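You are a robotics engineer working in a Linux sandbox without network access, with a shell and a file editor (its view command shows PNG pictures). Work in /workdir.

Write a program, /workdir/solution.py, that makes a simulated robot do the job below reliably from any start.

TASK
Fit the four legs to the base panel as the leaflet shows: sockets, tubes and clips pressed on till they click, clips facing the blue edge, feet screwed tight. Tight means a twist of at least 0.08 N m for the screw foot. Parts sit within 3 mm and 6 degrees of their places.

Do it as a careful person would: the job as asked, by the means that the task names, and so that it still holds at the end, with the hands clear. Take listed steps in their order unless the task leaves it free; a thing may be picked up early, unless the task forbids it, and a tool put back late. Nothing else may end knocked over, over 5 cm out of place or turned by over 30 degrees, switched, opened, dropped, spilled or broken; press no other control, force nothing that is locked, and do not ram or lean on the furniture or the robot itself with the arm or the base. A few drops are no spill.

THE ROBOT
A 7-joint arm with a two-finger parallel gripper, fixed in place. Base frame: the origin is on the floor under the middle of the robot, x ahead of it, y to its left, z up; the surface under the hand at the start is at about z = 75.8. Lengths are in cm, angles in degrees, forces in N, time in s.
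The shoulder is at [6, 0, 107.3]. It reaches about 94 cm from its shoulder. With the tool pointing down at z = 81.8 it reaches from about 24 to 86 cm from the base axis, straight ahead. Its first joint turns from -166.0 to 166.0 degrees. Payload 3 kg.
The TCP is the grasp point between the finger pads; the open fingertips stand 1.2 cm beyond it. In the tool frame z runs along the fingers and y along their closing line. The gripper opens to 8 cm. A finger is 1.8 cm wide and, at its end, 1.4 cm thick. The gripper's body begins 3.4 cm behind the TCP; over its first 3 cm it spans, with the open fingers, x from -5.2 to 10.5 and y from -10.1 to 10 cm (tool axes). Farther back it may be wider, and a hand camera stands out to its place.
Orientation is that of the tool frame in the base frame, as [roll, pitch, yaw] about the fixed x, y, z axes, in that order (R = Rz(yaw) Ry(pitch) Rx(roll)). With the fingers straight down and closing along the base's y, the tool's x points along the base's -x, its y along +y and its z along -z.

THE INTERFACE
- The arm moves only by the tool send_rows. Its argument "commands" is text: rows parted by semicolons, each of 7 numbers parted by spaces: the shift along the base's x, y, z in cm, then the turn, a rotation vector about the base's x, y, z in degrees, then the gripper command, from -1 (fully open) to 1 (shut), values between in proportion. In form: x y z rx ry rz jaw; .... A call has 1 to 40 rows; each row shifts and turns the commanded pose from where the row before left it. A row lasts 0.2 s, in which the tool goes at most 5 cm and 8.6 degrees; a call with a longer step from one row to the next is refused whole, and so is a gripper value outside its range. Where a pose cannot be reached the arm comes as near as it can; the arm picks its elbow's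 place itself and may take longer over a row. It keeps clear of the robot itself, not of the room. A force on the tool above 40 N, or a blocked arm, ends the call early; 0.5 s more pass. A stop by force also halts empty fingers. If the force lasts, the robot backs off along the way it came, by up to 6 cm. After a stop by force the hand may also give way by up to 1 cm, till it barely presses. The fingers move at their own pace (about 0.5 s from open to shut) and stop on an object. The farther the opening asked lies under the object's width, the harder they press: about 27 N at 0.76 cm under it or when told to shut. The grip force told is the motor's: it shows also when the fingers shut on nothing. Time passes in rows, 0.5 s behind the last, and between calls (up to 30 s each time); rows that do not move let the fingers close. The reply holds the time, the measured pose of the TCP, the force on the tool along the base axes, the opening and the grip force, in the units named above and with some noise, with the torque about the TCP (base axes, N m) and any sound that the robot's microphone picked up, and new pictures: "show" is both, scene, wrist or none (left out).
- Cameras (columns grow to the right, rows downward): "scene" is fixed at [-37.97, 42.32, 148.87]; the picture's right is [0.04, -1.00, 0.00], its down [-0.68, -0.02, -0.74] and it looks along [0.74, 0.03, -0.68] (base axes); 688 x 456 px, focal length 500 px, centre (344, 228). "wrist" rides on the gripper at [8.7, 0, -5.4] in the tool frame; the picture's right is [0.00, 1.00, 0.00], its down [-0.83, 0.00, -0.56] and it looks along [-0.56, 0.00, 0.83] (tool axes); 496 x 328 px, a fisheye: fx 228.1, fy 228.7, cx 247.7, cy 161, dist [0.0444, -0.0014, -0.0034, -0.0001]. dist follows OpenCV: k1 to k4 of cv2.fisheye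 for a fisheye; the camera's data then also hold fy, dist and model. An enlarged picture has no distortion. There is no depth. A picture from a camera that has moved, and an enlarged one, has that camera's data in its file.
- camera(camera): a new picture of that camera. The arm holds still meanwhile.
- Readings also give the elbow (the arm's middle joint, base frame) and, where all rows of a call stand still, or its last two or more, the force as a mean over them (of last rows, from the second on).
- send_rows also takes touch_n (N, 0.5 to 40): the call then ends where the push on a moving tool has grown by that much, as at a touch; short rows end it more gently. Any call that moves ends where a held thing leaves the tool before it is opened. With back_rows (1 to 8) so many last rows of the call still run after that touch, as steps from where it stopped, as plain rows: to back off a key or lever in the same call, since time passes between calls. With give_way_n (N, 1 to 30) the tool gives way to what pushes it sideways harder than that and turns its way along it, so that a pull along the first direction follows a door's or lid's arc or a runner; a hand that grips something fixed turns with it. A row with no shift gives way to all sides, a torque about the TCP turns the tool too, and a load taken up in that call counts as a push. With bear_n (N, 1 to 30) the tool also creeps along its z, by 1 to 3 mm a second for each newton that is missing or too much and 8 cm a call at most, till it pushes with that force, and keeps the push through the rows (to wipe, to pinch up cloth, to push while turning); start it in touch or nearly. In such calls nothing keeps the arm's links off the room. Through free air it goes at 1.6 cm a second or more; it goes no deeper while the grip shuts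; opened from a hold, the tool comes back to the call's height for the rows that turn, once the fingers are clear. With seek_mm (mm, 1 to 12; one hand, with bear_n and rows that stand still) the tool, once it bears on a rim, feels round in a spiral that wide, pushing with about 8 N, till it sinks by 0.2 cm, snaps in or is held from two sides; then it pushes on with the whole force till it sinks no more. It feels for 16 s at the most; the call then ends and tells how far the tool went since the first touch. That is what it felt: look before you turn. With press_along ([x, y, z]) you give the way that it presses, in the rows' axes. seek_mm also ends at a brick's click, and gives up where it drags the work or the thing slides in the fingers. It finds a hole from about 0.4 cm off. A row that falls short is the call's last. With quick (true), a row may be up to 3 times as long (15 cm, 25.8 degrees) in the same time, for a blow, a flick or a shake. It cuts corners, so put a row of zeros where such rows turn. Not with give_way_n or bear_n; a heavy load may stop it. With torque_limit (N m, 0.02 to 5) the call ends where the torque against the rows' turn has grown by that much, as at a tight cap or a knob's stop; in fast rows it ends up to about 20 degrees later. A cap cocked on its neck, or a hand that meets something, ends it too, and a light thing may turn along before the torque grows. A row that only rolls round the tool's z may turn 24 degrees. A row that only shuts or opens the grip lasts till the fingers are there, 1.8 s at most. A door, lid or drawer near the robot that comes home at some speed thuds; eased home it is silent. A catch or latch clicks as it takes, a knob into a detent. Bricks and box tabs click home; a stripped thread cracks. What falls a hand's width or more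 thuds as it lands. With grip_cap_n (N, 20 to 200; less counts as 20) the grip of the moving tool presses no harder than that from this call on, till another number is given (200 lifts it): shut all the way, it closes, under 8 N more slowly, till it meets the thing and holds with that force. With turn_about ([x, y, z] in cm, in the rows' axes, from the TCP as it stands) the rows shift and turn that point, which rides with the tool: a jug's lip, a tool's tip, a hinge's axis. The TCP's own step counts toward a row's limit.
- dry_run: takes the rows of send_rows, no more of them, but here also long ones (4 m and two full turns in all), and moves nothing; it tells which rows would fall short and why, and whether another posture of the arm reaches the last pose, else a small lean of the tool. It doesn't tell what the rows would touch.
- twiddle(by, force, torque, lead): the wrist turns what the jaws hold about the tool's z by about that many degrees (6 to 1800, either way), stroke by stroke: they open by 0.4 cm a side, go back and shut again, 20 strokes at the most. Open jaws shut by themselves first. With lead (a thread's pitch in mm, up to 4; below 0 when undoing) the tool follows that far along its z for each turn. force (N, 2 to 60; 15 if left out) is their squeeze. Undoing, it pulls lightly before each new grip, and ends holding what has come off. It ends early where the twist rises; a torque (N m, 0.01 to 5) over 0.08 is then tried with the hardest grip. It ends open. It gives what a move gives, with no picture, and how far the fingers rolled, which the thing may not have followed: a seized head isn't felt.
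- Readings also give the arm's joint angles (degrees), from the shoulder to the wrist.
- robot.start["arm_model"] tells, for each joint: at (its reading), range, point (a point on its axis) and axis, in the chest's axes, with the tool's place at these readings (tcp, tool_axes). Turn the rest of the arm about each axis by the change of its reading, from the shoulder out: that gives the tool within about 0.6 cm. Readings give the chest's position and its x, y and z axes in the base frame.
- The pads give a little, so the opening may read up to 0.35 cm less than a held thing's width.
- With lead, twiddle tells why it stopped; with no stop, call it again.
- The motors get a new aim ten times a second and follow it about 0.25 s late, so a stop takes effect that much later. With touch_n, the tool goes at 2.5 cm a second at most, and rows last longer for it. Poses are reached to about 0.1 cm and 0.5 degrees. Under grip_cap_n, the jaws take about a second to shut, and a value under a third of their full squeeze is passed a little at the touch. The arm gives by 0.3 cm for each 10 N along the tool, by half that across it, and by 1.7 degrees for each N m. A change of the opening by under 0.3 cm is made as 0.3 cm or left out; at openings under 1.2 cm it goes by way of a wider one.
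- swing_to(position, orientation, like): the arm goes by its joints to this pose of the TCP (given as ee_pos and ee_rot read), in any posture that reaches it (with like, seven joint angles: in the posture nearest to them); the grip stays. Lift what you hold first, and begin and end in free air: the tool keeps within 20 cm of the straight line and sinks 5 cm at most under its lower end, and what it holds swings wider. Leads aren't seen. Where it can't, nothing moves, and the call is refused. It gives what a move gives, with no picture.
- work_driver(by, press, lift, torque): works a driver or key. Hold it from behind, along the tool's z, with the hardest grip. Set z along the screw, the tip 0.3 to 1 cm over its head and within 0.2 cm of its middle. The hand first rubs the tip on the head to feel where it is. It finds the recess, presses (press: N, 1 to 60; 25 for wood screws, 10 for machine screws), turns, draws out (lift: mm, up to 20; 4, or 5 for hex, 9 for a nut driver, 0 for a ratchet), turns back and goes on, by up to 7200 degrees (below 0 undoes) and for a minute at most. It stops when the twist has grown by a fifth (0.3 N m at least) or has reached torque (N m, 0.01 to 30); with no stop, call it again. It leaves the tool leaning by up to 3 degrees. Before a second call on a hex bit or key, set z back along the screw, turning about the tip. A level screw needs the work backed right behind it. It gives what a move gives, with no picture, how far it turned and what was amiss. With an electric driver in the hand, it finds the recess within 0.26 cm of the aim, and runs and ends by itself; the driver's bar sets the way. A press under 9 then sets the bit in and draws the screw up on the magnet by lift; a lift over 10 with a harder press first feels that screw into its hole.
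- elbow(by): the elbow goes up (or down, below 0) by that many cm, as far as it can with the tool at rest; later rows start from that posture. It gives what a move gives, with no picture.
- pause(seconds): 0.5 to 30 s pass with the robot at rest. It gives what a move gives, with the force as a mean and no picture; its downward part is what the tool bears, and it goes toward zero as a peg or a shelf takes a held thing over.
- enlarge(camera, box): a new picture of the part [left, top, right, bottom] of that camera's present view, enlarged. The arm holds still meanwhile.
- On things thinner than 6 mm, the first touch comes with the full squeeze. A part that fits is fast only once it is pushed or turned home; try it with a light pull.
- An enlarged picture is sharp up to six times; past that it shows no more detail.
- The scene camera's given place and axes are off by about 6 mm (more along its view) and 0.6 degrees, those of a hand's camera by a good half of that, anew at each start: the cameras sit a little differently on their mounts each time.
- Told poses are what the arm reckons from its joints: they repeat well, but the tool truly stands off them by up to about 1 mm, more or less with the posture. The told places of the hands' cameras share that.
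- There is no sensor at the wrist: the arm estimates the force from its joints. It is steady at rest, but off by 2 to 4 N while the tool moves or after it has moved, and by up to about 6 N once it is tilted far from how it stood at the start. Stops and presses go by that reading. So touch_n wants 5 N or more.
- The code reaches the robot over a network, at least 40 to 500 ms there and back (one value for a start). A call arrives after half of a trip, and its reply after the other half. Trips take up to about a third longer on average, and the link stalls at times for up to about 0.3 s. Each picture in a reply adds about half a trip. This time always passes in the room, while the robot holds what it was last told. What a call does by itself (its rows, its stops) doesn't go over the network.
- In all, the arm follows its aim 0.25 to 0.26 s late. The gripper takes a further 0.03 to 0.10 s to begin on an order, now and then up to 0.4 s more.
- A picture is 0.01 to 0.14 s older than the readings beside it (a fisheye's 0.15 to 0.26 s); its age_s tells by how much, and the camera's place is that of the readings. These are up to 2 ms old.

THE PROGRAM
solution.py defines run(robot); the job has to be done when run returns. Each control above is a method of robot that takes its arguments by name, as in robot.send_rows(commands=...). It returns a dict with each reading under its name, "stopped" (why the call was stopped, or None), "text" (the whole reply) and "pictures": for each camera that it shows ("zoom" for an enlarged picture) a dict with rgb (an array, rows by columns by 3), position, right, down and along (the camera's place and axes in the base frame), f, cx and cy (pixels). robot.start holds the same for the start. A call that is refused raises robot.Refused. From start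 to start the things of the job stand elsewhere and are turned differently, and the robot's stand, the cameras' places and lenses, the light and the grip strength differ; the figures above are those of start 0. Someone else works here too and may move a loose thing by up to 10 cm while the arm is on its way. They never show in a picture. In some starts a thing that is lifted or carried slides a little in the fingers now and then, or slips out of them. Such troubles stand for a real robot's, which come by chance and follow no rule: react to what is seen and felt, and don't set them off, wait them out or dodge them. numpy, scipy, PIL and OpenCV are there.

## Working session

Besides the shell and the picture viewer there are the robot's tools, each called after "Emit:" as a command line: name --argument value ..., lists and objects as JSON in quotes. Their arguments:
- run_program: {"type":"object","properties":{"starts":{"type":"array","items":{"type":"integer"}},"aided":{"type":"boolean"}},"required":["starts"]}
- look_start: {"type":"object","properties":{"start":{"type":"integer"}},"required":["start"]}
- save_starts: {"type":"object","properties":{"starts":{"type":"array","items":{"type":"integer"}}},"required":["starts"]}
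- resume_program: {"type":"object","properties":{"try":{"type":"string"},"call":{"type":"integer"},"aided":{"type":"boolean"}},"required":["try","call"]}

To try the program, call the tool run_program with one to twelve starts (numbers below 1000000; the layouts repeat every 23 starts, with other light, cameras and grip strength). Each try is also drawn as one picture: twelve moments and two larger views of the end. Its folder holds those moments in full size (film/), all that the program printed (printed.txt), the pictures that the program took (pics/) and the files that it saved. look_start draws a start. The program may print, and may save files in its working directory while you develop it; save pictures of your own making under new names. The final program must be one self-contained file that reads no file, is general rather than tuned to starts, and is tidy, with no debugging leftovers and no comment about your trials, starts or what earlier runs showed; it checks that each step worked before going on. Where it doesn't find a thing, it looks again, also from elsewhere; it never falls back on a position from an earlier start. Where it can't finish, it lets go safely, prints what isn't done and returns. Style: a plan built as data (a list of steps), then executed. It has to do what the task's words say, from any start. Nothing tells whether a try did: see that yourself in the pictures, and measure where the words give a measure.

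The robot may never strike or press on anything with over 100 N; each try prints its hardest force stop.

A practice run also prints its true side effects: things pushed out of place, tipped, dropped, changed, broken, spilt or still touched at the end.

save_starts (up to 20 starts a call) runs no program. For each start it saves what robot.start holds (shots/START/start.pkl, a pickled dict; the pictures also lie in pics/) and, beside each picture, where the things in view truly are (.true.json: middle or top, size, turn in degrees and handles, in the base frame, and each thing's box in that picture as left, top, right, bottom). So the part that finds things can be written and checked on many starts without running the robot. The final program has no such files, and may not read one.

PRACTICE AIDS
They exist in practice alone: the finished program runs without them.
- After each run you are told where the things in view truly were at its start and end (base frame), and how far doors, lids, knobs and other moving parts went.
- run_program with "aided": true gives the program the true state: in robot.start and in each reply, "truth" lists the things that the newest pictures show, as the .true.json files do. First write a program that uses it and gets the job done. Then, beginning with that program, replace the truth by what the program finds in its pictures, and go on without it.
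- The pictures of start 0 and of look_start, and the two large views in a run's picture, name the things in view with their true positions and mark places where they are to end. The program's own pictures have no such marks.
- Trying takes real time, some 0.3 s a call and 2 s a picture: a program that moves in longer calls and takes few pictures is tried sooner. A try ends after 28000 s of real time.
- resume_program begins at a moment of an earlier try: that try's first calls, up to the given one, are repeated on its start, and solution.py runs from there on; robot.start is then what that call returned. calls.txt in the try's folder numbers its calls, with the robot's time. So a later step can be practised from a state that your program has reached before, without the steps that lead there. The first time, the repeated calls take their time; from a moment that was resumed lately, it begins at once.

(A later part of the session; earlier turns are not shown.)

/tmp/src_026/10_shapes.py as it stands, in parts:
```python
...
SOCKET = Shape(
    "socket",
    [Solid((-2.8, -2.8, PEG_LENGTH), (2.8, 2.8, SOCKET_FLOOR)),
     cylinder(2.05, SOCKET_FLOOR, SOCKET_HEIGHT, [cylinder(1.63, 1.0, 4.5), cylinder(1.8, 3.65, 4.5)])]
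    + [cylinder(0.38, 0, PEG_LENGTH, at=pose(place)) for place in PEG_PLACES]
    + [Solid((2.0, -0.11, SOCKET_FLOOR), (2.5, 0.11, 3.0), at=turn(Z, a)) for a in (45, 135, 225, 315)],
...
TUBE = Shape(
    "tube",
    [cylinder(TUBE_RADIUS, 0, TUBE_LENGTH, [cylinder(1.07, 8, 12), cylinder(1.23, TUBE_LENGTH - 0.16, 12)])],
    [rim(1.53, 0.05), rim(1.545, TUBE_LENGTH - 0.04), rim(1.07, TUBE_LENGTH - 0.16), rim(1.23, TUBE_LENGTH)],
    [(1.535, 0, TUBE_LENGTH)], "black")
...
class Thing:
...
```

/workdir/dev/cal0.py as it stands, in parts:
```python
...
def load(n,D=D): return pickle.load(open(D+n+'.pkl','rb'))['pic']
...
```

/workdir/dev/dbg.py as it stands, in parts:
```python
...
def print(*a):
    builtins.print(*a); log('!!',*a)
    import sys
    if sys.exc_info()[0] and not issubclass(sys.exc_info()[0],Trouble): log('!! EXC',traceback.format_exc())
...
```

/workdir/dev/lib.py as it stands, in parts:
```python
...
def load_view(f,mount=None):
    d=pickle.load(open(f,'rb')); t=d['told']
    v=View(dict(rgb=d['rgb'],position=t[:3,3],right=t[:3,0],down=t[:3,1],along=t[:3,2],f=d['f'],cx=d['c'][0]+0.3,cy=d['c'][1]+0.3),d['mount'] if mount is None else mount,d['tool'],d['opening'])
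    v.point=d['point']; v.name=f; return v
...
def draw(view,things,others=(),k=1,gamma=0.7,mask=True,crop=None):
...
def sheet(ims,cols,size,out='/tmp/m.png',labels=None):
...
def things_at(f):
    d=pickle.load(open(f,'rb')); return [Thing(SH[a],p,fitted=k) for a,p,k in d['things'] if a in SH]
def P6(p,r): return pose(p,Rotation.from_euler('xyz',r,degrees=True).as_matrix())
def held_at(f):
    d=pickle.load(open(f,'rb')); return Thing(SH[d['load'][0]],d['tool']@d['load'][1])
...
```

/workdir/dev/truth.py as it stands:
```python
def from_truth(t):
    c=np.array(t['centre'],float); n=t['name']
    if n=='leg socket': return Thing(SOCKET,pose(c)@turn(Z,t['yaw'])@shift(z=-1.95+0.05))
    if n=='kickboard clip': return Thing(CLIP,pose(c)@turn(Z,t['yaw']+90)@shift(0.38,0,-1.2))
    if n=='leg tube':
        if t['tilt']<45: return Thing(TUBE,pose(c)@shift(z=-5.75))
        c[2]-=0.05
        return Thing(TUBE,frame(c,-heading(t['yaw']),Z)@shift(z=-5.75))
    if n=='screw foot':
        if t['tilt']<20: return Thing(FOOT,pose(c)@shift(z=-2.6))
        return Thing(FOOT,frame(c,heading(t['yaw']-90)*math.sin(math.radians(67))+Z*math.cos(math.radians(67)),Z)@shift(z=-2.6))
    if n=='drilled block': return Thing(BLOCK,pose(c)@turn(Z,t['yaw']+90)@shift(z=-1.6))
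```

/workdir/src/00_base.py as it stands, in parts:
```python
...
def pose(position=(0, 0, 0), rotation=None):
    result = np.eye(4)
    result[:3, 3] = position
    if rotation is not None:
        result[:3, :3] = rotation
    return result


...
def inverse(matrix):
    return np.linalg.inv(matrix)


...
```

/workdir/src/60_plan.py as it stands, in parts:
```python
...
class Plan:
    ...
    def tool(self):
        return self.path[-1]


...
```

```bash
cd /workdir; n=$(grep -n "does not go home" runs/031_start56/log.txt | head -1 | cut -d: -f1); sed -n "$((n-75)),$((n+30))p" runs/031_start56/log.txt | cut -c1-230; tail -30 runs/031_start56/log.txt | cut -c1-200
```

```text
    259 swing 423.90 [25.97, 40.19, 90.07] [179.2, -77.9, -74.0] F [1.9, 0.4, -2.3] w 3.07 q [79, 41, -1, 98, -29, 114, -20] dq 1.8  
    260 send_ 425.20 [25.99, 40.2, 90.0] [-179.0, -78.2, -76.4] F [3.0, -0.2, -0.6] w 3.07 q    
    261 picture [26.  40.2 85.6] 8.00
see_load 261 score 0.66 tcp moved [ 0.11 -0.01 -0.12] [-0.  -0.4 -0.4] 
vote tube 261 11.50 1.00 up 1.0 
aim offset [-0.02 -0.04]
    262 send_ 427.10 [26.03, 40.05, 89.39] [-179.0, -78.2, -76.4] F [2.7, -1.2, -1.3] w 3.07 q    
    263 send_ 428.30 [26.02, 40.06, 89.28] [-177.3, -78.6, -78.0] F [2.9, -0.6, -1.1] w 3.07 q    
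    264 send_ 429.60 [26.03, 40.05, 88.99] [-177.4, -78.6, -77.9] F [2.6, -1.0, 0.2] w 3.07 q   {'touch_n': 9} stopped in row 3: the force on the tool changed by as much as was asked
    265 send_ 430.80 [26.03, 40.05, 89.0] [-177.3, -78.6, -78.0] F [2.6, -1.1, 0.2] w 3.07 q    
    266 send_ 432.20 [26.03, 40.06, 88.94] [-177.5, -78.6, -77.8] F [2.7, -2.4, 1.0] w 3.07 q   {'touch_n': 9} stopped in row 3: the force on the tool changed by as much as was asked
    267 send_ 433.40 [26.03, 40.07, 88.94] [-177.5, -78.6, -77.8] F [2.6, -2.3, 0.8] w 3.07 q    
    268 send_ 434.50 [26.03, 40.08, 88.94] [-177.6, -78.6, -77.8] F [2.8, -1.9, -0.8] w 3.07 q   {'touch_n': 9} stopped in row 3: the force on the tool changed by as much as was asked
    269 send_ 435.70 [26.03, 40.08, 88.94] [-177.5, -78.6, -77.8] F [2.8, -2.1, -0.8] w 3.07 q    
    270 send_ 436.80 [26.01, 40.12, 88.95] [-177.5, -78.6, -77.8] F [2.7, -1.8, -0.7] w 3.07 q   {'touch_n': 9} stopped in row 3: the force on the tool changed by as much as was asked
    271 send_ 438.00 [25.97, 40.05, 88.96] [-178.7, -78.2, -76.6] F [2.9, -1.5, -0.9] w 3.07 q    
    272 send_ 439.10 [25.99, 40.07, 88.94] [-178.8, -78.2, -76.6] F [4.0, -0.3, -1.6] w 3.07 q   {'touch_n': 9} stopped in row 2: the force on the tool changed by as much as was asked
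    273 send_ 440.40 [25.99, 40.07, 88.94] [-178.7, -78.2, -76.6] F [4.0, -0.3, -1.8] w 3.07 q    
    274 send_ 441.60 [26.01, 40.06, 89.88] [-178.7, -78.2, -76.6] F [3.7, -1.6, -1.1] w 3.07 q    
    275 picture [26.  40.2 85.6] 8.00
see_load 275 score 0.66 tcp moved [ 0.04  0.03 -0.06] [ 0.  -0.3  0.3] 
vote tube 275 11.50 1.00 up 1.0 
aim offset [ 0.01 -0.05]
    276 send_ 443.40 [26.11, 40.05, 89.37] [-178.9, -78.9, -76.4] F [2.6, -1.2, -0.8] w 3.07 q    
    277 send_ 444.70 [25.94, 40.0, 89.23] [-179.0, -78.9, -76.4] F [3.2, -0.9, -0.2] w 3.07 q    
    278 send_ 445.90 [26.1, 40.01, 89.24] [179.4, -78.5, -74.8] F [2.4, -0.1, -0.5] w 3.07 q    
    279 send_ 447.20 [26.06, 40.01, 88.96] [179.3, -78.5, -74.7] F [2.6, -0.7, 0.8] w 3.07 q   {'touch_n': 9} stopped in row 4: the force on the tool changed by as much as was asked
    280 send_ 448.40 [26.06, 40.02, 88.96] [179.3, -78.5, -74.7] F [2.7, -0.5, 0.3] w 3.07 q    
    281 send_ 449.60 [26.05, 40.03, 88.96] [179.3, -78.5, -74.6] F [2.5, -1.5, 0.1] w 3.07 q   {'touch_n': 9} stopped in row 3: the force on the tool changed by as much as was asked
    282 send_ 450.80 [26.14, 39.98, 88.95] [179.3, -78.5, -74.7] F [2.0, -0.9, 0.6] w 3.07 q    
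    283 send_ 451.90 [26.11, 39.99, 88.94] [179.3, -78.5, -74.7] F [1.3, -2.0, -0.5] w 3.07 q   {'touch_n': 9} stopped in row 3: the force on the tool changed by as much as was asked
    284 send_ 453.10 [26.1, 39.99, 88.94] [-178.8, -78.2, -76.0] F [2.2, -1.3, -0.9] w 3.07 q    
    285 send_ 454.40 [26.09, 40.02, 88.93] [-179.1, -78.4, -75.8] F [1.1, -0.9, -0.4] w 3.07 q   {'touch_n': 9} stopped in row 3: the force on the tool changed by as much as was asked
    286 send_ 455.60 [26.09, 40.02, 88.93] [-179.1, -78.4, -75.8] F [1.2, -1.0, -0.8] w 3.07 q    
    287 send_ 456.80 [26.09, 40.07, 88.9] [-179.0, -78.5, -76.1] F [2.1, -1.1, 0.1] w 3.07 q   {'touch_n': 9} stopped in row 3: the force on the tool changed by as much as was asked
    288 send_ 457.90 [26.14, 40.0, 88.94] [-179.1, -78.5, -76.0] F [1.0, -0.7, -1.0] w 3.07 q    
    289 send_ 475.20 [25.97, 40.39, 88.74] [178.1, -78.4, -73.4] F [2.2, -0.6, 6.9] w 3.07 q   {'bear_n': 8, 'seek_mm': 4, 'press_along': [0, 0, -1]} the tool went since the first touch: [-0.15, 0.37, -0.18]
    290 send_ 476.40 [26.0, 40.39, 88.74] [178.6, -78.6, -74.0] F [-0.1, -0.5, 2.2] w 3.07 q   {'touch_n': 9} stopped in row 3: the force on the tool changed by as much as was asked
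    291 send_ 477.60 [26.06, 40.35, 88.77] [-178.5, -78.6, -76.7] F [1.2, -0.4, 1.7] w 3.07 q    
    292 send_ 478.70 [26.09, 40.35, 88.77] [-178.2, -78.6, -77.1] F [1.9, -0.7, 1.4] w 3.07 q   {'touch_n': 9} stopped in row 3: the force on the tool changed by as much as was asked
    293 send_ 479.90 [26.08, 40.35, 88.77] [-178.1, -78.7, -77.2] F [2.1, -0.5, 0.6] w 3.07 q    
    294 send_ 481.10 [26.17, 40.38, 88.79] [179.9, -78.7, -75.3] F [1.4, 0.0, 0.6] w 3.07 q   {'touch_n': 9} stopped in row 3: the force on the tool changed by as much as was asked
    295 send_ 482.30 [26.07, 40.29, 88.76] [178.9, -78.4, -73.9] F [1.4, -0.6, 0.1] w 3.07 q    
    296 send_ 483.50 [26.06, 40.31, 88.76] [179.1, -78.5, -74.2] F [1.7, -1.2, 0.1] w 3.07 q   {'touch_n': 9} stopped in row 3: the force on the tool changed by as much as was asked
    297 send_ 484.70 [26.06, 40.31, 88.76] [179.2, -78.5, -74.2] F [1.8, -1.3, 0.0] w 3.07 q    
    298 send_ 485.90 [26.03, 40.33, 88.75] [179.1, -78.5, -74.2] F [0.2, -1.0, 1.2] w 3.07 q   {'touch_n': 9} stopped in row 3: the force on the tool changed by as much as was asked
    299 send_ 487.10 [26.03, 40.33, 88.75] [179.1, -78.5, -74.1] F [0.4, -1.1, 0.2] w 3.07 q    
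    300 send_ 488.30 [26.03, 40.34, 89.91] [179.2, -78.5, -74.3] F [1.7, -0.4, -1.4] w 3.07 q    
    301 picture [26.  40.5 85.6] 8.00
see_load 301 score 0.65 tcp moved [ 0.12 -0.02 -0.06] [-0.   0.2 -0.6] 
vote tube 301 11.50 1.00 up 1.0 
aim offset [ 0.   -0.02]
    302 send_ 490.10 [26.1, 39.98, 89.12] [-177.3, -78.5, -77.7] F [2.7, -1.1, -1.0] w 3.07 q    
    303 send_ 491.50 [26.09, 39.96, 88.78] [-177.4, -78.5, -77.6] F [1.3, -2.1, 0.4] w 3.07 q   {'touch_n': 9} stopped in row 4: the force on the tool changed by as much as was asked
    304 send_ 492.70 [26.09, 39.97, 88.77] [-177.3, -78.5, -77.6] F [1.4, -2.1, 0.1] w 3.07 q    
    305 send_ 493.80 [26.06, 39.98, 88.77] [-177.3, -78.5, -77.6] F [1.3, -1.3, -0.3] w 3.07 q   {'touch_n': 9} stopped in row 3: the force on the tool changed by as much as was asked
    306 send_ 495.10 [26.06, 39.98, 88.77] [-177.4, -78.5, -77.6] F [1.5, -1.0, -0.4] w 3.07 q    
    307 send_ 496.10 [26.05, 40.0, 88.77] [-177.4, -78.5, -77.5] F [1.1, -1.4, 0.1] w 3.07 q   {'touch_n': 9} stopped in row 2: the force on the tool changed by as much as was asked
    308 send_ 497.40 [26.12, 39.95, 88.78] [-177.4, -78.4, -77.6] F [1.1, -1.0, -0.1] w 3.07 q    
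    309 send_ 498.50 [26.11, 39.95, 88.78] [-177.3, -78.5, -77.7] F [2.0, -1.7, 0.4] w 3.07 q   {'touch_n': 9} stopped in row 2: the force on the tool changed by as much as was asked
    310 send_ 499.70 [26.11, 39.96, 88.78] [-177.3, -78.5, -77.7] F [2.0, -1.7, 0.1] w 3.07 q    
    311 send_ 500.80 [26.08, 39.97, 88.77] [-177.3, -78.5, -77.6] F [1.7, -1.2, 0.2] w 3.07 q   {'touch_n': 9} stopped in row 3: the force on the tool changed by as much as was asked
    312 send_ 502.10 [26.08, 39.97, 88.77] [-177.4, -78.5, -77.6] F [1.7, -1.1, -0.1] w 3.07 q    
    313 send_ 519.30 [26.25, 40.18, 88.67] [178.9, -78.3, -75.1] F [1.8, -0.8, 7.2] w 3.01 q   {'bear_n': 8, 'seek_mm': 4, 'press_along': [0, 0, -1]} the tool went since the first touch: [0.18, 0.19, -0.13]
    314 send_ 520.50 [26.24, 40.21, 88.67] [178.4, -78.6, -74.7] F [1.9, -0.4, 0.8] w 3.01 q   {'touch_n': 9} stopped in row 3: the force on the tool changed by as much as was asked
    315 send_ 521.70 [26.25, 40.22, 88.67] [178.4, -78.6, -74.7] F [2.0, -0.3, 0.3] w 3.01 q    
    316 send_ 522.90 [26.23, 40.24, 88.64] [178.4, -78.6, -74.8] F [2.4, -1.1, -0.1] w 3.01 q   {'touch_n': 9} stopped in row 3: the force on the tool changed by as much as was asked
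    317 send_ 524.10 [26.22, 40.24, 88.64] [178.5, -78.6, -74.8] F [2.4, -1.1, -0.1] w 3.01 q    
    318 send_ 525.20 [26.2, 40.26, 88.64] [178.4, -78.6, -74.7] F [2.8, -0.4, 1.4] w 3.01 q   {'touch_n': 9} stopped in row 3: the force on the tool changed by as much as was asked
    319 send_ 526.50 [26.25, 40.23, 88.65] [178.1, -78.5, -74.5] F [2.0, -0.0, 1.0] w 3.01 q    
    320 send_ 527.60 [26.23, 40.25, 88.64] [178.5, -78.6, -74.8] F [1.2, 0.5, 0.7] w 3.01 q   {'touch_n': 9} stopped in row 3: the force on the tool changed by as much as was asked
    321 send_ 528.90 [26.23, 40.25, 88.64] [178.5, -78.6, -74.9] F [1.3, 0.5, 0.4] w 3.01 q    
    322 send_ 530.10 [26.21, 40.27, 88.64] [178.5, -78.6, -74.8] F [1.5, -0.1, 1.1] w 3.01 q   {'touch_n': 9} stopped in row 3: the force on the tool changed by as much as was asked
    323 send_ 531.30 [26.22, 40.27, 88.64] [178.4, -78.6, -74.8] F [1.4, 0.1, 0.6] w 3.01 q    
    324 send_ 532.50 [26.3, 40.22, 89.73] [178.6, -78.6, -74.9] F [4.1, -0.6, -0.7] w 3.01 q    
!! press on the front left tube: the tube does not go home
recover
    325 send_ 533.90 [26.28, 40.21, 91.76] [178.6, -78.6, -74.9] F [3.0, 0.3, -2.0] w 3.01 q    
set_down [45.23 38.22 77.35] 126
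!! press on the front left tube: there is no way to set the part down
recover
    326 send_ 536.10 [26.26, 40.2, 93.79] [178.5, -78.6, -74.9] F [2.3, -1.2, -2.3] w 3.01 q    
set_down [45.23 38.22 77.35] 126
!! press on the front left tube: there is no way to set the part down
recover
    327 send_ 538.40 [26.29, 40.21, 95.71] [178.6, -78.6, -74.9] F [2.6, -1.5, -1.2] w 3.01 q    
set_down [45.23 38.22 77.35] 126
!! press on the front left tube: there is no way to set the part down
recover
    328 send_ 540.60 [26.27, 40.2, 97.76] [178.5, -78.6, -74.8] F [3.8, -0.7, -1.9] w 3.01 q    
set_down [45.23 38.22 77.35] 126
!! press on the front left tube: there is no way to set the part down
recover
    329 send_ 542.80 [26.26, 40.21, 99.81] [178.6, -78.6, -74.9] F [2.8, 0.2, -2.0] w 2.98 q    
set_down [45.23 38.22 77.35] 126
!! press on the front left tube: there is no way to set the part down
recover
    330 send_ 545.00 [26.28, 40.2, 101.8] [178.6, -78.6, -74.9] F [3.2, -0.4, -0.8] w 2.98 q    
set_down [45.23 38.22 77.35] 126
!! press on the front left tube: there is no way to set the part down
recover
    331 send_ 547.20 [26.23, 40.24, 103.8] [178.6, -78.6, -74.9] F [4.4, -0.4, -1.8] w 2.98 q    
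set_down [45.23 38.22 77.35] 126
!! press on the front left tube: there is no way to set the part down
recover
    332 send_ 549.50 [26.25, 40.2, 105.83] [178.6, -78.6, -74.9] F [2.0, -0.7, -0.9] w 2.98 q    
set_down [45.23 38.22 77.35] 126
!! press on the front left tube: there is no way to set the part down
recover
    335 send_ 556.10 [26.3, 40.23, 111.88] [178.6, -78.6, -74.9] F [2.1, -1.9, -1.1] w 2.98 q    
set_down [45.23 38.22 77.35] 126
!! press on the front left tube: there is no way to set the part down
    336 send_ 558.40 [26.31, 40.21, 113.83] [178.6, -78.6, -74.9] F [2.3, -1.9, -0.8] w 2.98 q    
set_down [45.23 38.22 77.35] 126
    337 send_ 567.80 [26.26, 40.24, 93.88] [178.6, -78.6, -74.9] F [3.7, -1.1, -0.5] w 2.98 q   {'touch_n': 9} 
    338 send_ 570.80 [26.21, 40.23, 88.85] [178.6, -78.6, -75.0] F [2.4, 0.4, -1.4] w 3.01 q   {'touch_n': 9} stopped in row 12: the force on the tool changed by as much as was asked
    339 send_ 572.00 [26.21, 40.24, 88.87] [178.6, -78.6, -74.9] F [2.2, 0.4, -1.5] w 3.01 q    
    340 send_ 573.80 [26.18, 40.21, 86.85] [179.5, -78.3, -75.7] F [0.9, -0.6, 1.8] w 3.01 q   {'touch_n': 9} stopped in row 6: the force on the tool changed by as much as was asked
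    341 send_ 575.00 [26.2, 40.24, 86.86] [178.4, -78.5, -74.7] F [0.1, -2.2, 2.1] w 3.01 q    
    342 send_ 576.10 [26.1, 40.2, 86.79] [179.6, -78.4, -75.9] F [-0.6, -1.8, -2.5] w 3.01 q   {'touch_n': 9} heard: snap|stopped in row 2: the force on the tool changed by as much as was asked
    343 send_ 577.40 [26.11, 40.21, 86.79] [179.4, -78.4, -75.6] F [-1.4, -1.7, -2.9] w 3.01 q    
    344 send_ 578.40 [26.12, 40.24, 86.79] [179.0, -78.5, -75.2] F [-2.2, -2.1, 1.0] w 3.01 q   {'touch_n': 9} stopped in row 2: the force on the tool changed by as much as was asked
    345 send_ 579.60 [26.12, 40.24, 86.79] [178.9, -78.5, -75.2] F [-2.4, -2.0, 0.5] w 3.01 q    
    346 send_ 580.60 [26.11, 40.22, 86.79] [179.0, -78.4, -75.3] F [-0.5, -0.5, -0.1] w 3.01 q   {'touch_n': 9} stopped in row 2: the force on the tool changed by as much as was asked
    347 send_ 581.90 [26.12, 40.23, 86.79] [178.8, -78.4, -75.1] F [-1.6, -1.8, 0.7] w 3.01 q    
    348 send_ 583.60 [26.11, 40.23, 86.79] [178.9, -78.4, -75.2] F [2.8, -0.9, -0.7] w 3.30 q    
    349 send_ 584.40 [26.11, 40.23, 86.79] [178.9, -78.4, -75.2] F [3.0, -0.9, -0.8] w 3.71 q    
    350 send_ 585.20 [26.11, 40.23, 86.79] [178.9, -78.4, -75.2] F [3.0, -0.9, -0.8] w 4.51 q    
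    351 send_ 587.20 [24.87, 45.93, 87.93] [178.9, -78.5, -75.2] F [2.1, -1.2, -0.3] w 4.51 q    
    352 send_ 588.20 [24.88, 45.93, 87.94] [179.0, -78.5, -75.2] F [2.1, -1.2, -0.4] w 8.00 q    
    353 swing 589.70 [24.91, 45.93, 92.97] [179.0, -78.4, -75.2] F [1.8, -0.7, -0.8] w 8.00 q [77, 48, 4, 80, -31, 126, -21] dq 0.2  
    354 swing 591.50 [43.16, 38.14, 109.27] [179.9, -24.1, -120.0] F [0.1, 1.1, -0.9] w 8.00 q [51, 12, -3, 98, -4, 94, -12] dq 3.1  
    355 send_ 592.40 [43.14, 38.18, 109.25] [180.0, -24.2, -119.9] F [0.1, 1.1, -0.9] w 8.00 q    
    356 picture [40.3 33.3 75.8] 26
!! Not done: press on the front left tube; press on the front right tube; press on the front left clip; press on the front right clip; put in the rear left foot; screw the rear left foot tight; put in
END T 800.53 calls 356 cpu 114.61 MB 303
```

```bash
cd /workdir; for s in 20 21; do grep -n -B7 -A2 "ran into" runs/031_start$s/log.txt | cut -c1-250; echo; done; grep -n "stock\|!!" runs/031_start20/log.txt | cut -c1-200
```

```text
60-    60 picture [ 5.6 45.3 75.8] 18.67
61-    61 swing 111.30 [-12.89, 58.0, 95.28] [179.9, -24.2, 0.1] F [-1.4, -0.6, 1.4] w 8.00 q [113, 24, 1, 104, -25, 65, -53] dq 3.4  
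62-    62 send_ 112.20 [-12.85, 58.0, 95.3] [-180.0, -24.1, 0.0] F [-1.4, -0.6, 1.3] w 8.00 q    
63-    63 picture [-7.1 58.  75.8] 18.67
64-    64 swing 112.20 [-12.85, 58.0, 95.3] [-180.0, -24.1, 0.0] F [-1.4, -0.6, 1.3] w 8.00 q [113, 23, 1, 104, -25, 65, -53] dq 29.7  
65-    65 send_ 117.30 [-20.81, 65.45, 95.46] [179.8, -23.7, 20.2] F [-2.1, 1.5, 1.1] w 8.00 q    stopped in row 19: the arm was blocked (arm near the robot's body)
66-    66 send_ 118.60 [-20.93, 65.51, 95.43] [179.7, -23.7, 20.2] F [-1.3, 1.3, 1.4] w 8.00 q    
67:!! survey the table: the hand ran into something
68-recover
69-    67 send_ 119.50 [-20.92, 65.51, 95.44] [179.8, -23.7, 20.2] F [-1.3, 1.2, 1.4] w 8.00 q    
--
117-    115 picture [ 5.6 45.3 75.8] 18.67
118-    116 swing 213.20 [-12.89, 57.96, 95.28] [179.9, -24.4, 0.2] F [-1.9, 1.6, 0.1] w 8.00 q [113, 24, 1, 104, -25, 65, -53] dq 3.3  
119-    117 send_ 214.10 [-12.86, 57.96, 95.29] [-180.0, -24.3, 0.0] F [-1.9, 1.6, 0.0] w 8.00 q    
120-    118 picture [-7.1 58.  75.8] 18.67
121-    119 swing 214.10 [-12.86, 57.96, 95.29] [-180.0, -24.3, 0.0] F [-1.9, 1.6, 0.0] w 8.00 q [113, 23, 1, 104, -25, 65, -53] dq 29.9  
122-    120 send_ 219.20 [-20.79, 65.38, 95.48] [179.9, -23.3, 20.2] F [-1.7, 0.5, 0.6] w 8.00 q    stopped in row 19: the arm was blocked (arm near the robot's body)
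123-    121 send_ 220.50 [-20.91, 65.38, 95.44] [179.9, -23.3, 20.2] F [-0.7, -0.4, -0.1] w 8.00 q    
124:!! survey the table: the hand ran into something
125-recover
126-    122 send_ 221.40 [-20.9, 65.39, 95.46] [179.9, -23.3, 20.2] F [-0.7, -0.3, -0.1] w 8.00 q    
--
891-    752 picture [ 5.6 45.3 75.8] 18.67
892-    753 swing 1502.50 [-12.9, 58.02, 95.28] [180.0, -24.3, -0.1] F [0.6, -0.4, 0.2] w 7.99 q [113, 24, 1, 104, -25, 66, -53] dq 3.2  
893-    754 send_ 1503.40 [-12.86, 58.02, 95.29] [-179.9, -24.3, -0.2] F [0.6, -0.4, 0.2] w 7.99 q    
894-    755 picture [-7.1 58.  75.8] 18.67
895-    756 swing 1503.40 [-12.86, 58.02, 95.29] [-179.9, -24.3, -0.2] F [0.6, -0.4, 0.2] w 7.99 q [113, 24, 1, 104, -25, 65, -53] dq 29.6  
896-    757 send_ 1509.80 [-24.17, 67.54, 95.35] [179.9, -24.1, 28.8] F [-0.4, 1.7, 0.8] w 7.99 q    stopped in row 26: the arm was blocked (arm near the robot's body)
897-    758 send_ 1511.10 [-24.19, 67.63, 95.39] [179.9, -24.1, 28.8] F [-1.4, 2.2, 0.0] w 7.99 q    
898:!! put in the front right foot: the hand ran into something
899-recover
900-    759 send_ 1512.00 [-24.19, 67.63, 95.38] [179.9, -24.1, 28.8] F [-1.4, 2.1, 0.1] w 7.99 q    

481-    383 send_ 664.60 [89.08, 12.42, 79.25] [-179.7, -42.4, -23.1] F [-1.9, -2.7, 1.6] w 4.66 q    
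482-took w 4.66
483-    384 swing 668.10 [74.46, 4.36, 85.37] [-175.0, -4.8, -137.1] F [0.3, -1.9, 1.6] w 4.66 q [11, 40, -7, 94, -3, 47, -36] dq 0.8  
484-    385 swing 670.80 [51.32, 13.99, 95.77] [180.0, -42.0, 135.1] F [-0.3, 0.6, 4.5] w 4.66 q [4, 12, 2, 122, 31, 78, 35] dq 1.6  
485-    386 swing 671.90 [51.41, 13.98, 90.98] [179.8, -42.4, 135.4] F [0.6, 0.7, 9.1] w 4.66 q [4, 17, 2, 122, 32, 73, 32] dq 1.5  
486-    387 send_ 673.20 [51.46, 13.99, 90.88] [179.6, -42.3, 135.4] F [2.2, -0.7, 12.9] w 4.66 q    
487-    388 send_ 674.50 [51.46, 13.96, 91.32] [-179.8, -41.8, 134.9] F [0.0, 1.7, 2.5] w 4.66 q    
488:!! press on the front right clip: the hand ran into something
489-recover
490-    389 send_ 676.10 [51.43, 14.0, 93.38] [-179.8, -41.8, 134.9] F [-1.2, 0.1, 2.8] w 4.66 q    

67:!! survey the table: the hand ran into something
124:!! survey the table: the hand ran into something
232:stock [0, 0, 0, 1, 0] l0.90 b0.80 b0.76 t0.87 t0.87 t0.84 f0.81 f0.81 t0.77 f0.77 c0.77 c0.75 s0.61 s0.61 s0.61 s0.59 T 633.12
835:!! put in the front right foot: no foot is to be seen
898:!! put in the front right foot: the hand ran into something
938:stock [0, 0, 0, 0, 0] l0.90 b0.80 b0.76 f0.50 T 1646.24
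952:!! put in the front right foot: the foot is not where it was
964:stock [0, 0, 0, 0, 0] l0.90 b0.80 b0.76 f0.50 T 1670.30
1017:!! All four legs are fitted.
```

```bash
cd /workdir; sed -n 490,500p runs/031_start21/log.txt | cut -c1-200; echo; sed -n 930,966p runs/031_start20/log.txt | cut -c1-200; cat > /tmp/a.py <<'E'
exec(open('/workdir/dev/lib.py').read())
ims=[]
for n in (261,275,301):
    f='runs/031_start56/v%04d.pkl'%n; v=load_view(f); th=things_at(f); h=held_at(f)
    nx={261:275,275:301}.get(n)
    h2=Thing(TUBE,v.tool@pickle.load(open('runs/031_start56/v%04d.pkl'%nx,'rb'))['load'][1]) if nx else h
    s=min([t for t in th if t.shape is SOCKET],key=lambda t:np.linalg.norm(t.middle-h.middle))
    ims.append(draw(v,[h2,s],[h2,s],k=2)); print(n,s.middle,h2.pose[:3,3],h2.pose[:3,2],v.eye, inverse(v.tool)@h2.pose)
sheet(ims[:2],2,800)
L=pickle.load(open('runs/031_start56/v0301.pkl','rb'))['load'][1]
for n,p,r in ((264,[26.03,40.05,88.99],[-177.4,-78.6,-77.9]),(272,[25.99,40.07,88.94],[-178.8,-78.2,-76.6]),(279,[26.06,40.01,88.96],[179.3,-78.5,-74.7]),(289,[25.97,40.39,88.74],[178.1,-78.4,-73.4]),(303,[26.09,39.96,88.78],[-177.4,-78.5,-77.6]),(322,[26.21,40.27,88.64],[178.5,-78.6,-74.8]),(338,[26.21,40.23,88.85],[178.6,-78.6,-75.0]),(340,[26.18,40.21,86.85],[179.5,-78.3,-75.7]),(348,[26.11,40.23,86.79],[178.9,-78.4,-75.2])):
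    T=P6(p,r)@L; print(n,T[:3,3],T[:3,2])
E
python /tmp/a.py
```

```text
    389 send_ 676.10 [51.43, 14.0, 93.38] [-179.8, -41.8, 134.9] F [-1.2, 0.1, 2.8] w 4.66 q    
set_down [48.78 34.67 77.  ] 756
    390 swing 679.60 [50.05, 35.24, 92.07] [-179.8, -42.0, -150.2] F [1.2, 0.4, 1.0] w 4.66 q [35, 40, 2, 82, 4, 100, 7] dq 1.1  
    391 swing 681.50 [55.5, 39.6, 86.04] [-179.8, -42.0, -150.4] F [1.9, -1.5, 1.1] w 4.66 q [36, 63, 2, 50, 3, 109, 8] dq 1.2  
    392 swing 683.40 [50.1, 35.22, 81.11] [-179.8, -42.0, -150.4] F [0.8, 0.0, 0.5] w 4.66 q [35, 49, 2, 82, 3, 90, 6] dq 1.4  
    393 send_ 684.70 [50.05, 35.23, 81.09] [-179.8, -42.0, -149.9] F [1.2, 0.1, 0.1] w 4.66 q    
    394 picture [48.8 34.6 80.5] 6.50
see_load 394 score 0.74 tcp moved [-0.59  0.06  0.73] [ 0.3 -3.9  0.1] 
    395 send_ 687.20 [50.11, 35.28, 79.51] [178.9, -45.7, -149.3] F [2.2, 0.4, 0.5] w 4.66 q    
    396 send_ 689.10 [50.27, 35.28, 78.65] [179.4, -46.2, -149.6] F [2.0, 0.9, 4.8] w 4.66 q   {'touch_n': 9} 
    397 send_ 690.60 [50.27, 35.26, 78.53] [179.4, -46.2, -149.6] F [2.9, 0.8, 2.6] w 5.07 q    

    789 send_ 1550.60 [34.57, 50.95, 103.3] [-180.0, -24.1, 29.9] F [-2.4, 0.5, -1.0] w 7.99 q    
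    790 picture [39.5 53.8 75.8] 24.00
    791 swing 1552.90 [49.47, 38.22, 103.3] [-179.9, -24.3, 0.1] F [-1.9, 2.0, 2.4] w 7.99 q [59, 1, -16, 129, -28, 36, -115] dq 14.9  
    792 send_ 1553.80 [49.37, 38.22, 103.3] [-179.9, -24.3, 0.1] F [-1.0, 1.7, 2.3] w 7.99 q    
    793 picture [55.1 38.3 75.8] 24.00
    794 swing 1556.20 [65.72, 25.6, 103.29] [179.9, -24.1, -29.9] F [-1.1, 0.2, 1.0] w 7.99 q [29, 14, -2, 110, -28, 46, -105] dq 0.2  
    795 send_ 1557.10 [65.72, 25.58, 103.28] [179.9, -24.2, -29.8] F [-1.0, 0.2, 1.0] w 7.99 q    
    796 picture [70.7 22.7 75.8] 24.00
stock [0, 0, 0, 0, 0] l0.90 b0.80 b0.76 f0.50 T 1646.24
== foot 3 T 1646.24
take foot [ 6.4  38.13 76.81] (25, 0) cost 2.56 open 7.30 path 2
    797 send_ 1564.70 [65.72, 25.59, 103.28] [179.9, -24.2, -29.8] F [-1.0, 0.1, 1.1] w 7.30 q    
route 1.60 6
    798 swing 1568.40 [53.03, 35.82, 102.73] [179.1, -19.4, -6.0] F [-2.4, 0.6, 1.1] w 7.30 q [41, 5, -1, 123, -22, 41, -118] dq 2.2  
    799 swing 1569.70 [38.9, 41.5, 101.66] [179.9, -15.6, 16.9] F [-1.4, 0.9, -0.6] w 7.30 q [46, -4, 7, 136, -15, 37, -133] dq 10.8  
    800 swing 1571.00 [31.87, 39.08, 97.49] [171.3, -6.8, 27.1] F [2.0, 0.0, 0.9] w 7.30 q [59, -6, 0, 141, -16, 44, -136] dq 0.7  
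    801 swing 1572.20 [19.81, 39.61, 95.53] [175.2, -1.8, 48.5] F [0.9, 2.4, 0.5] w 7.30 q [72, -11, 0, 150, -8, 41, -151] dq 1.6  
    802 swing 1574.20 [9.17, 36.93, 93.58] [-179.2, 1.2, 69.7] F [1.1, 0.6, 3.1] w 7.30 q [86, -17, -1, 160, 1, 38, -166] dq 0.9  
    803 swing 1575.50 [5.07, 37.71, 89.54] [172.7, 8.0, 81.8] F [-0.7, 1.0, -0.8] w 7.30 q [88, -6, 5, 154, -8, 42, -163] dq 4.7  
    804 swing 1576.70 [6.07, 40.38, 84.45] [174.9, 9.7, 80.2] F [-0.3, 0.1, 1.9] w 7.30 q [86, 7, 4, 148, -7, 36, -164] dq 4.8  
    805 send_ 1578.00 [6.07, 40.35, 84.46] [174.8, 9.1, 80.2] F [-1.0, -0.3, 1.7] w 7.30 q    
    806 picture [ 6.4 38.1 76.8] 5.50
!! put in the front right foot: the foot is not where it was
recover
    807 send_ 1579.50 [6.07, 40.36, 84.46] [174.8, 9.1, 80.2] F [-1.0, -0.3, 1.8] w 7.99 q    
    808 send_ 1581.80 [5.73, 41.48, 90.39] [174.8, 9.0, 80.2] F [-0.6, -0.2, 1.3] w 7.99 q    
    809 send_ 1582.70 [5.73, 41.47, 90.37] [174.8, 9.1, 80.2] F [-0.6, -0.3, 1.4] w 7.99 q    
    810 swing 1585.80 [4.19, 40.72, 93.96] [169.2, -7.3, -5.5] F [0.4, -1.0, 1.1] w 7.99 q [91, -6, 3, 145, -6, 53, -75] dq 0.4  
    811 swing 1588.90 [2.77, 39.55, 97.73] [-170.2, -12.4, -94.3] F [-1.0, 0.8, -0.1] w 7.99 q [96, -10, 2, 143, -8, 62, 15] dq 1.7  
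    812 send_ 1589.80 [2.77, 39.56, 97.73] [-170.2, -12.4, -94.2] F [-1.0, 0.8, -0.0] w 7.99 q    
    813 picture [ 6.4 38.1 75.8] 19
    814 swing 1592.10 [7.19, 38.58, 98.04] [177.3, -9.3, -59.2] F [-0.2, 0.7, 1.1] w 7.99 q [90, -16, -1, 148, -3, 56, -29] dq 1.0  
    815 send_ 1593.00 [7.18, 38.59, 98.03] [177.4, -9.3, -59.3] F [-0.0, 0.8, 0.9] w 7.99 q    
    816 picture [ 6.4 38.1 75.8] 19
stock [0, 0, 0, 0, 0] l0.90 b0.80 b0.76 f0.50 T 1670.30
== foot 3 T 1670.30
take foot [ 6.65 39.06 76.79] (0, 0) cost 1.30 open 7.30 path 2
261 [26.   40.19 76.7 ] [25.93 40.31 79.93] [ 0. -0.  1.] [25.33 43.36 99.71] [[ 0.2  -0.01  0.98 -9.89]
 [-0.   -1.   -0.01  0.07]
 [ 0.98  0.   -0.2   1.94]
 [ 0.    0.    0.    1.  ]]
275 [26.   40.19 76.7 ] [25.96 40.28 79.86] [-0.   -0.01  1.  ] [25.3  43.22 99.61] [[ 0.2  -0.    0.98 -9.85]
 [-0.   -1.   -0.    0.04]
 [ 0.98 -0.   -0.2   1.83]
 [ 0.    0.    0.    1.  ]]
301 [26.   40.19 76.7 ] [25.92 40.49 79.89] [ 0. -0.  1.] [25.38 43.56 99.59] [[ 0.2  -0.    0.98 -9.85]
 [-0.   -1.   -0.    0.04]
 [ 0.98 -0.   -0.2   1.83]
 [ 0.    0.    0.    1.  ]]
264 [26.04 40.21 78.97] [-0.01 -0.    1.  ]
272 [25.94 40.29 78.92] [-0.   -0.01  1.  ]
279 [25.96 40.16 78.94] [ 0. -0.  1.]
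289 [25.82 40.55 78.72] [ 0.01 -0.    1.  ]
303 [26.1  40.14 78.76] [-0.01 -0.    1.  ]
322 [26.09 40.4  78.62] [0.01 0.   1.  ]
338 [26.09 40.36 78.83] [0.01 0.   1.  ]
340 [26.08 40.4  76.83] [ 0.   -0.01  1.  ]
348 [25.99 40.4  76.77] [ 0.01 -0.    1.  ]
```

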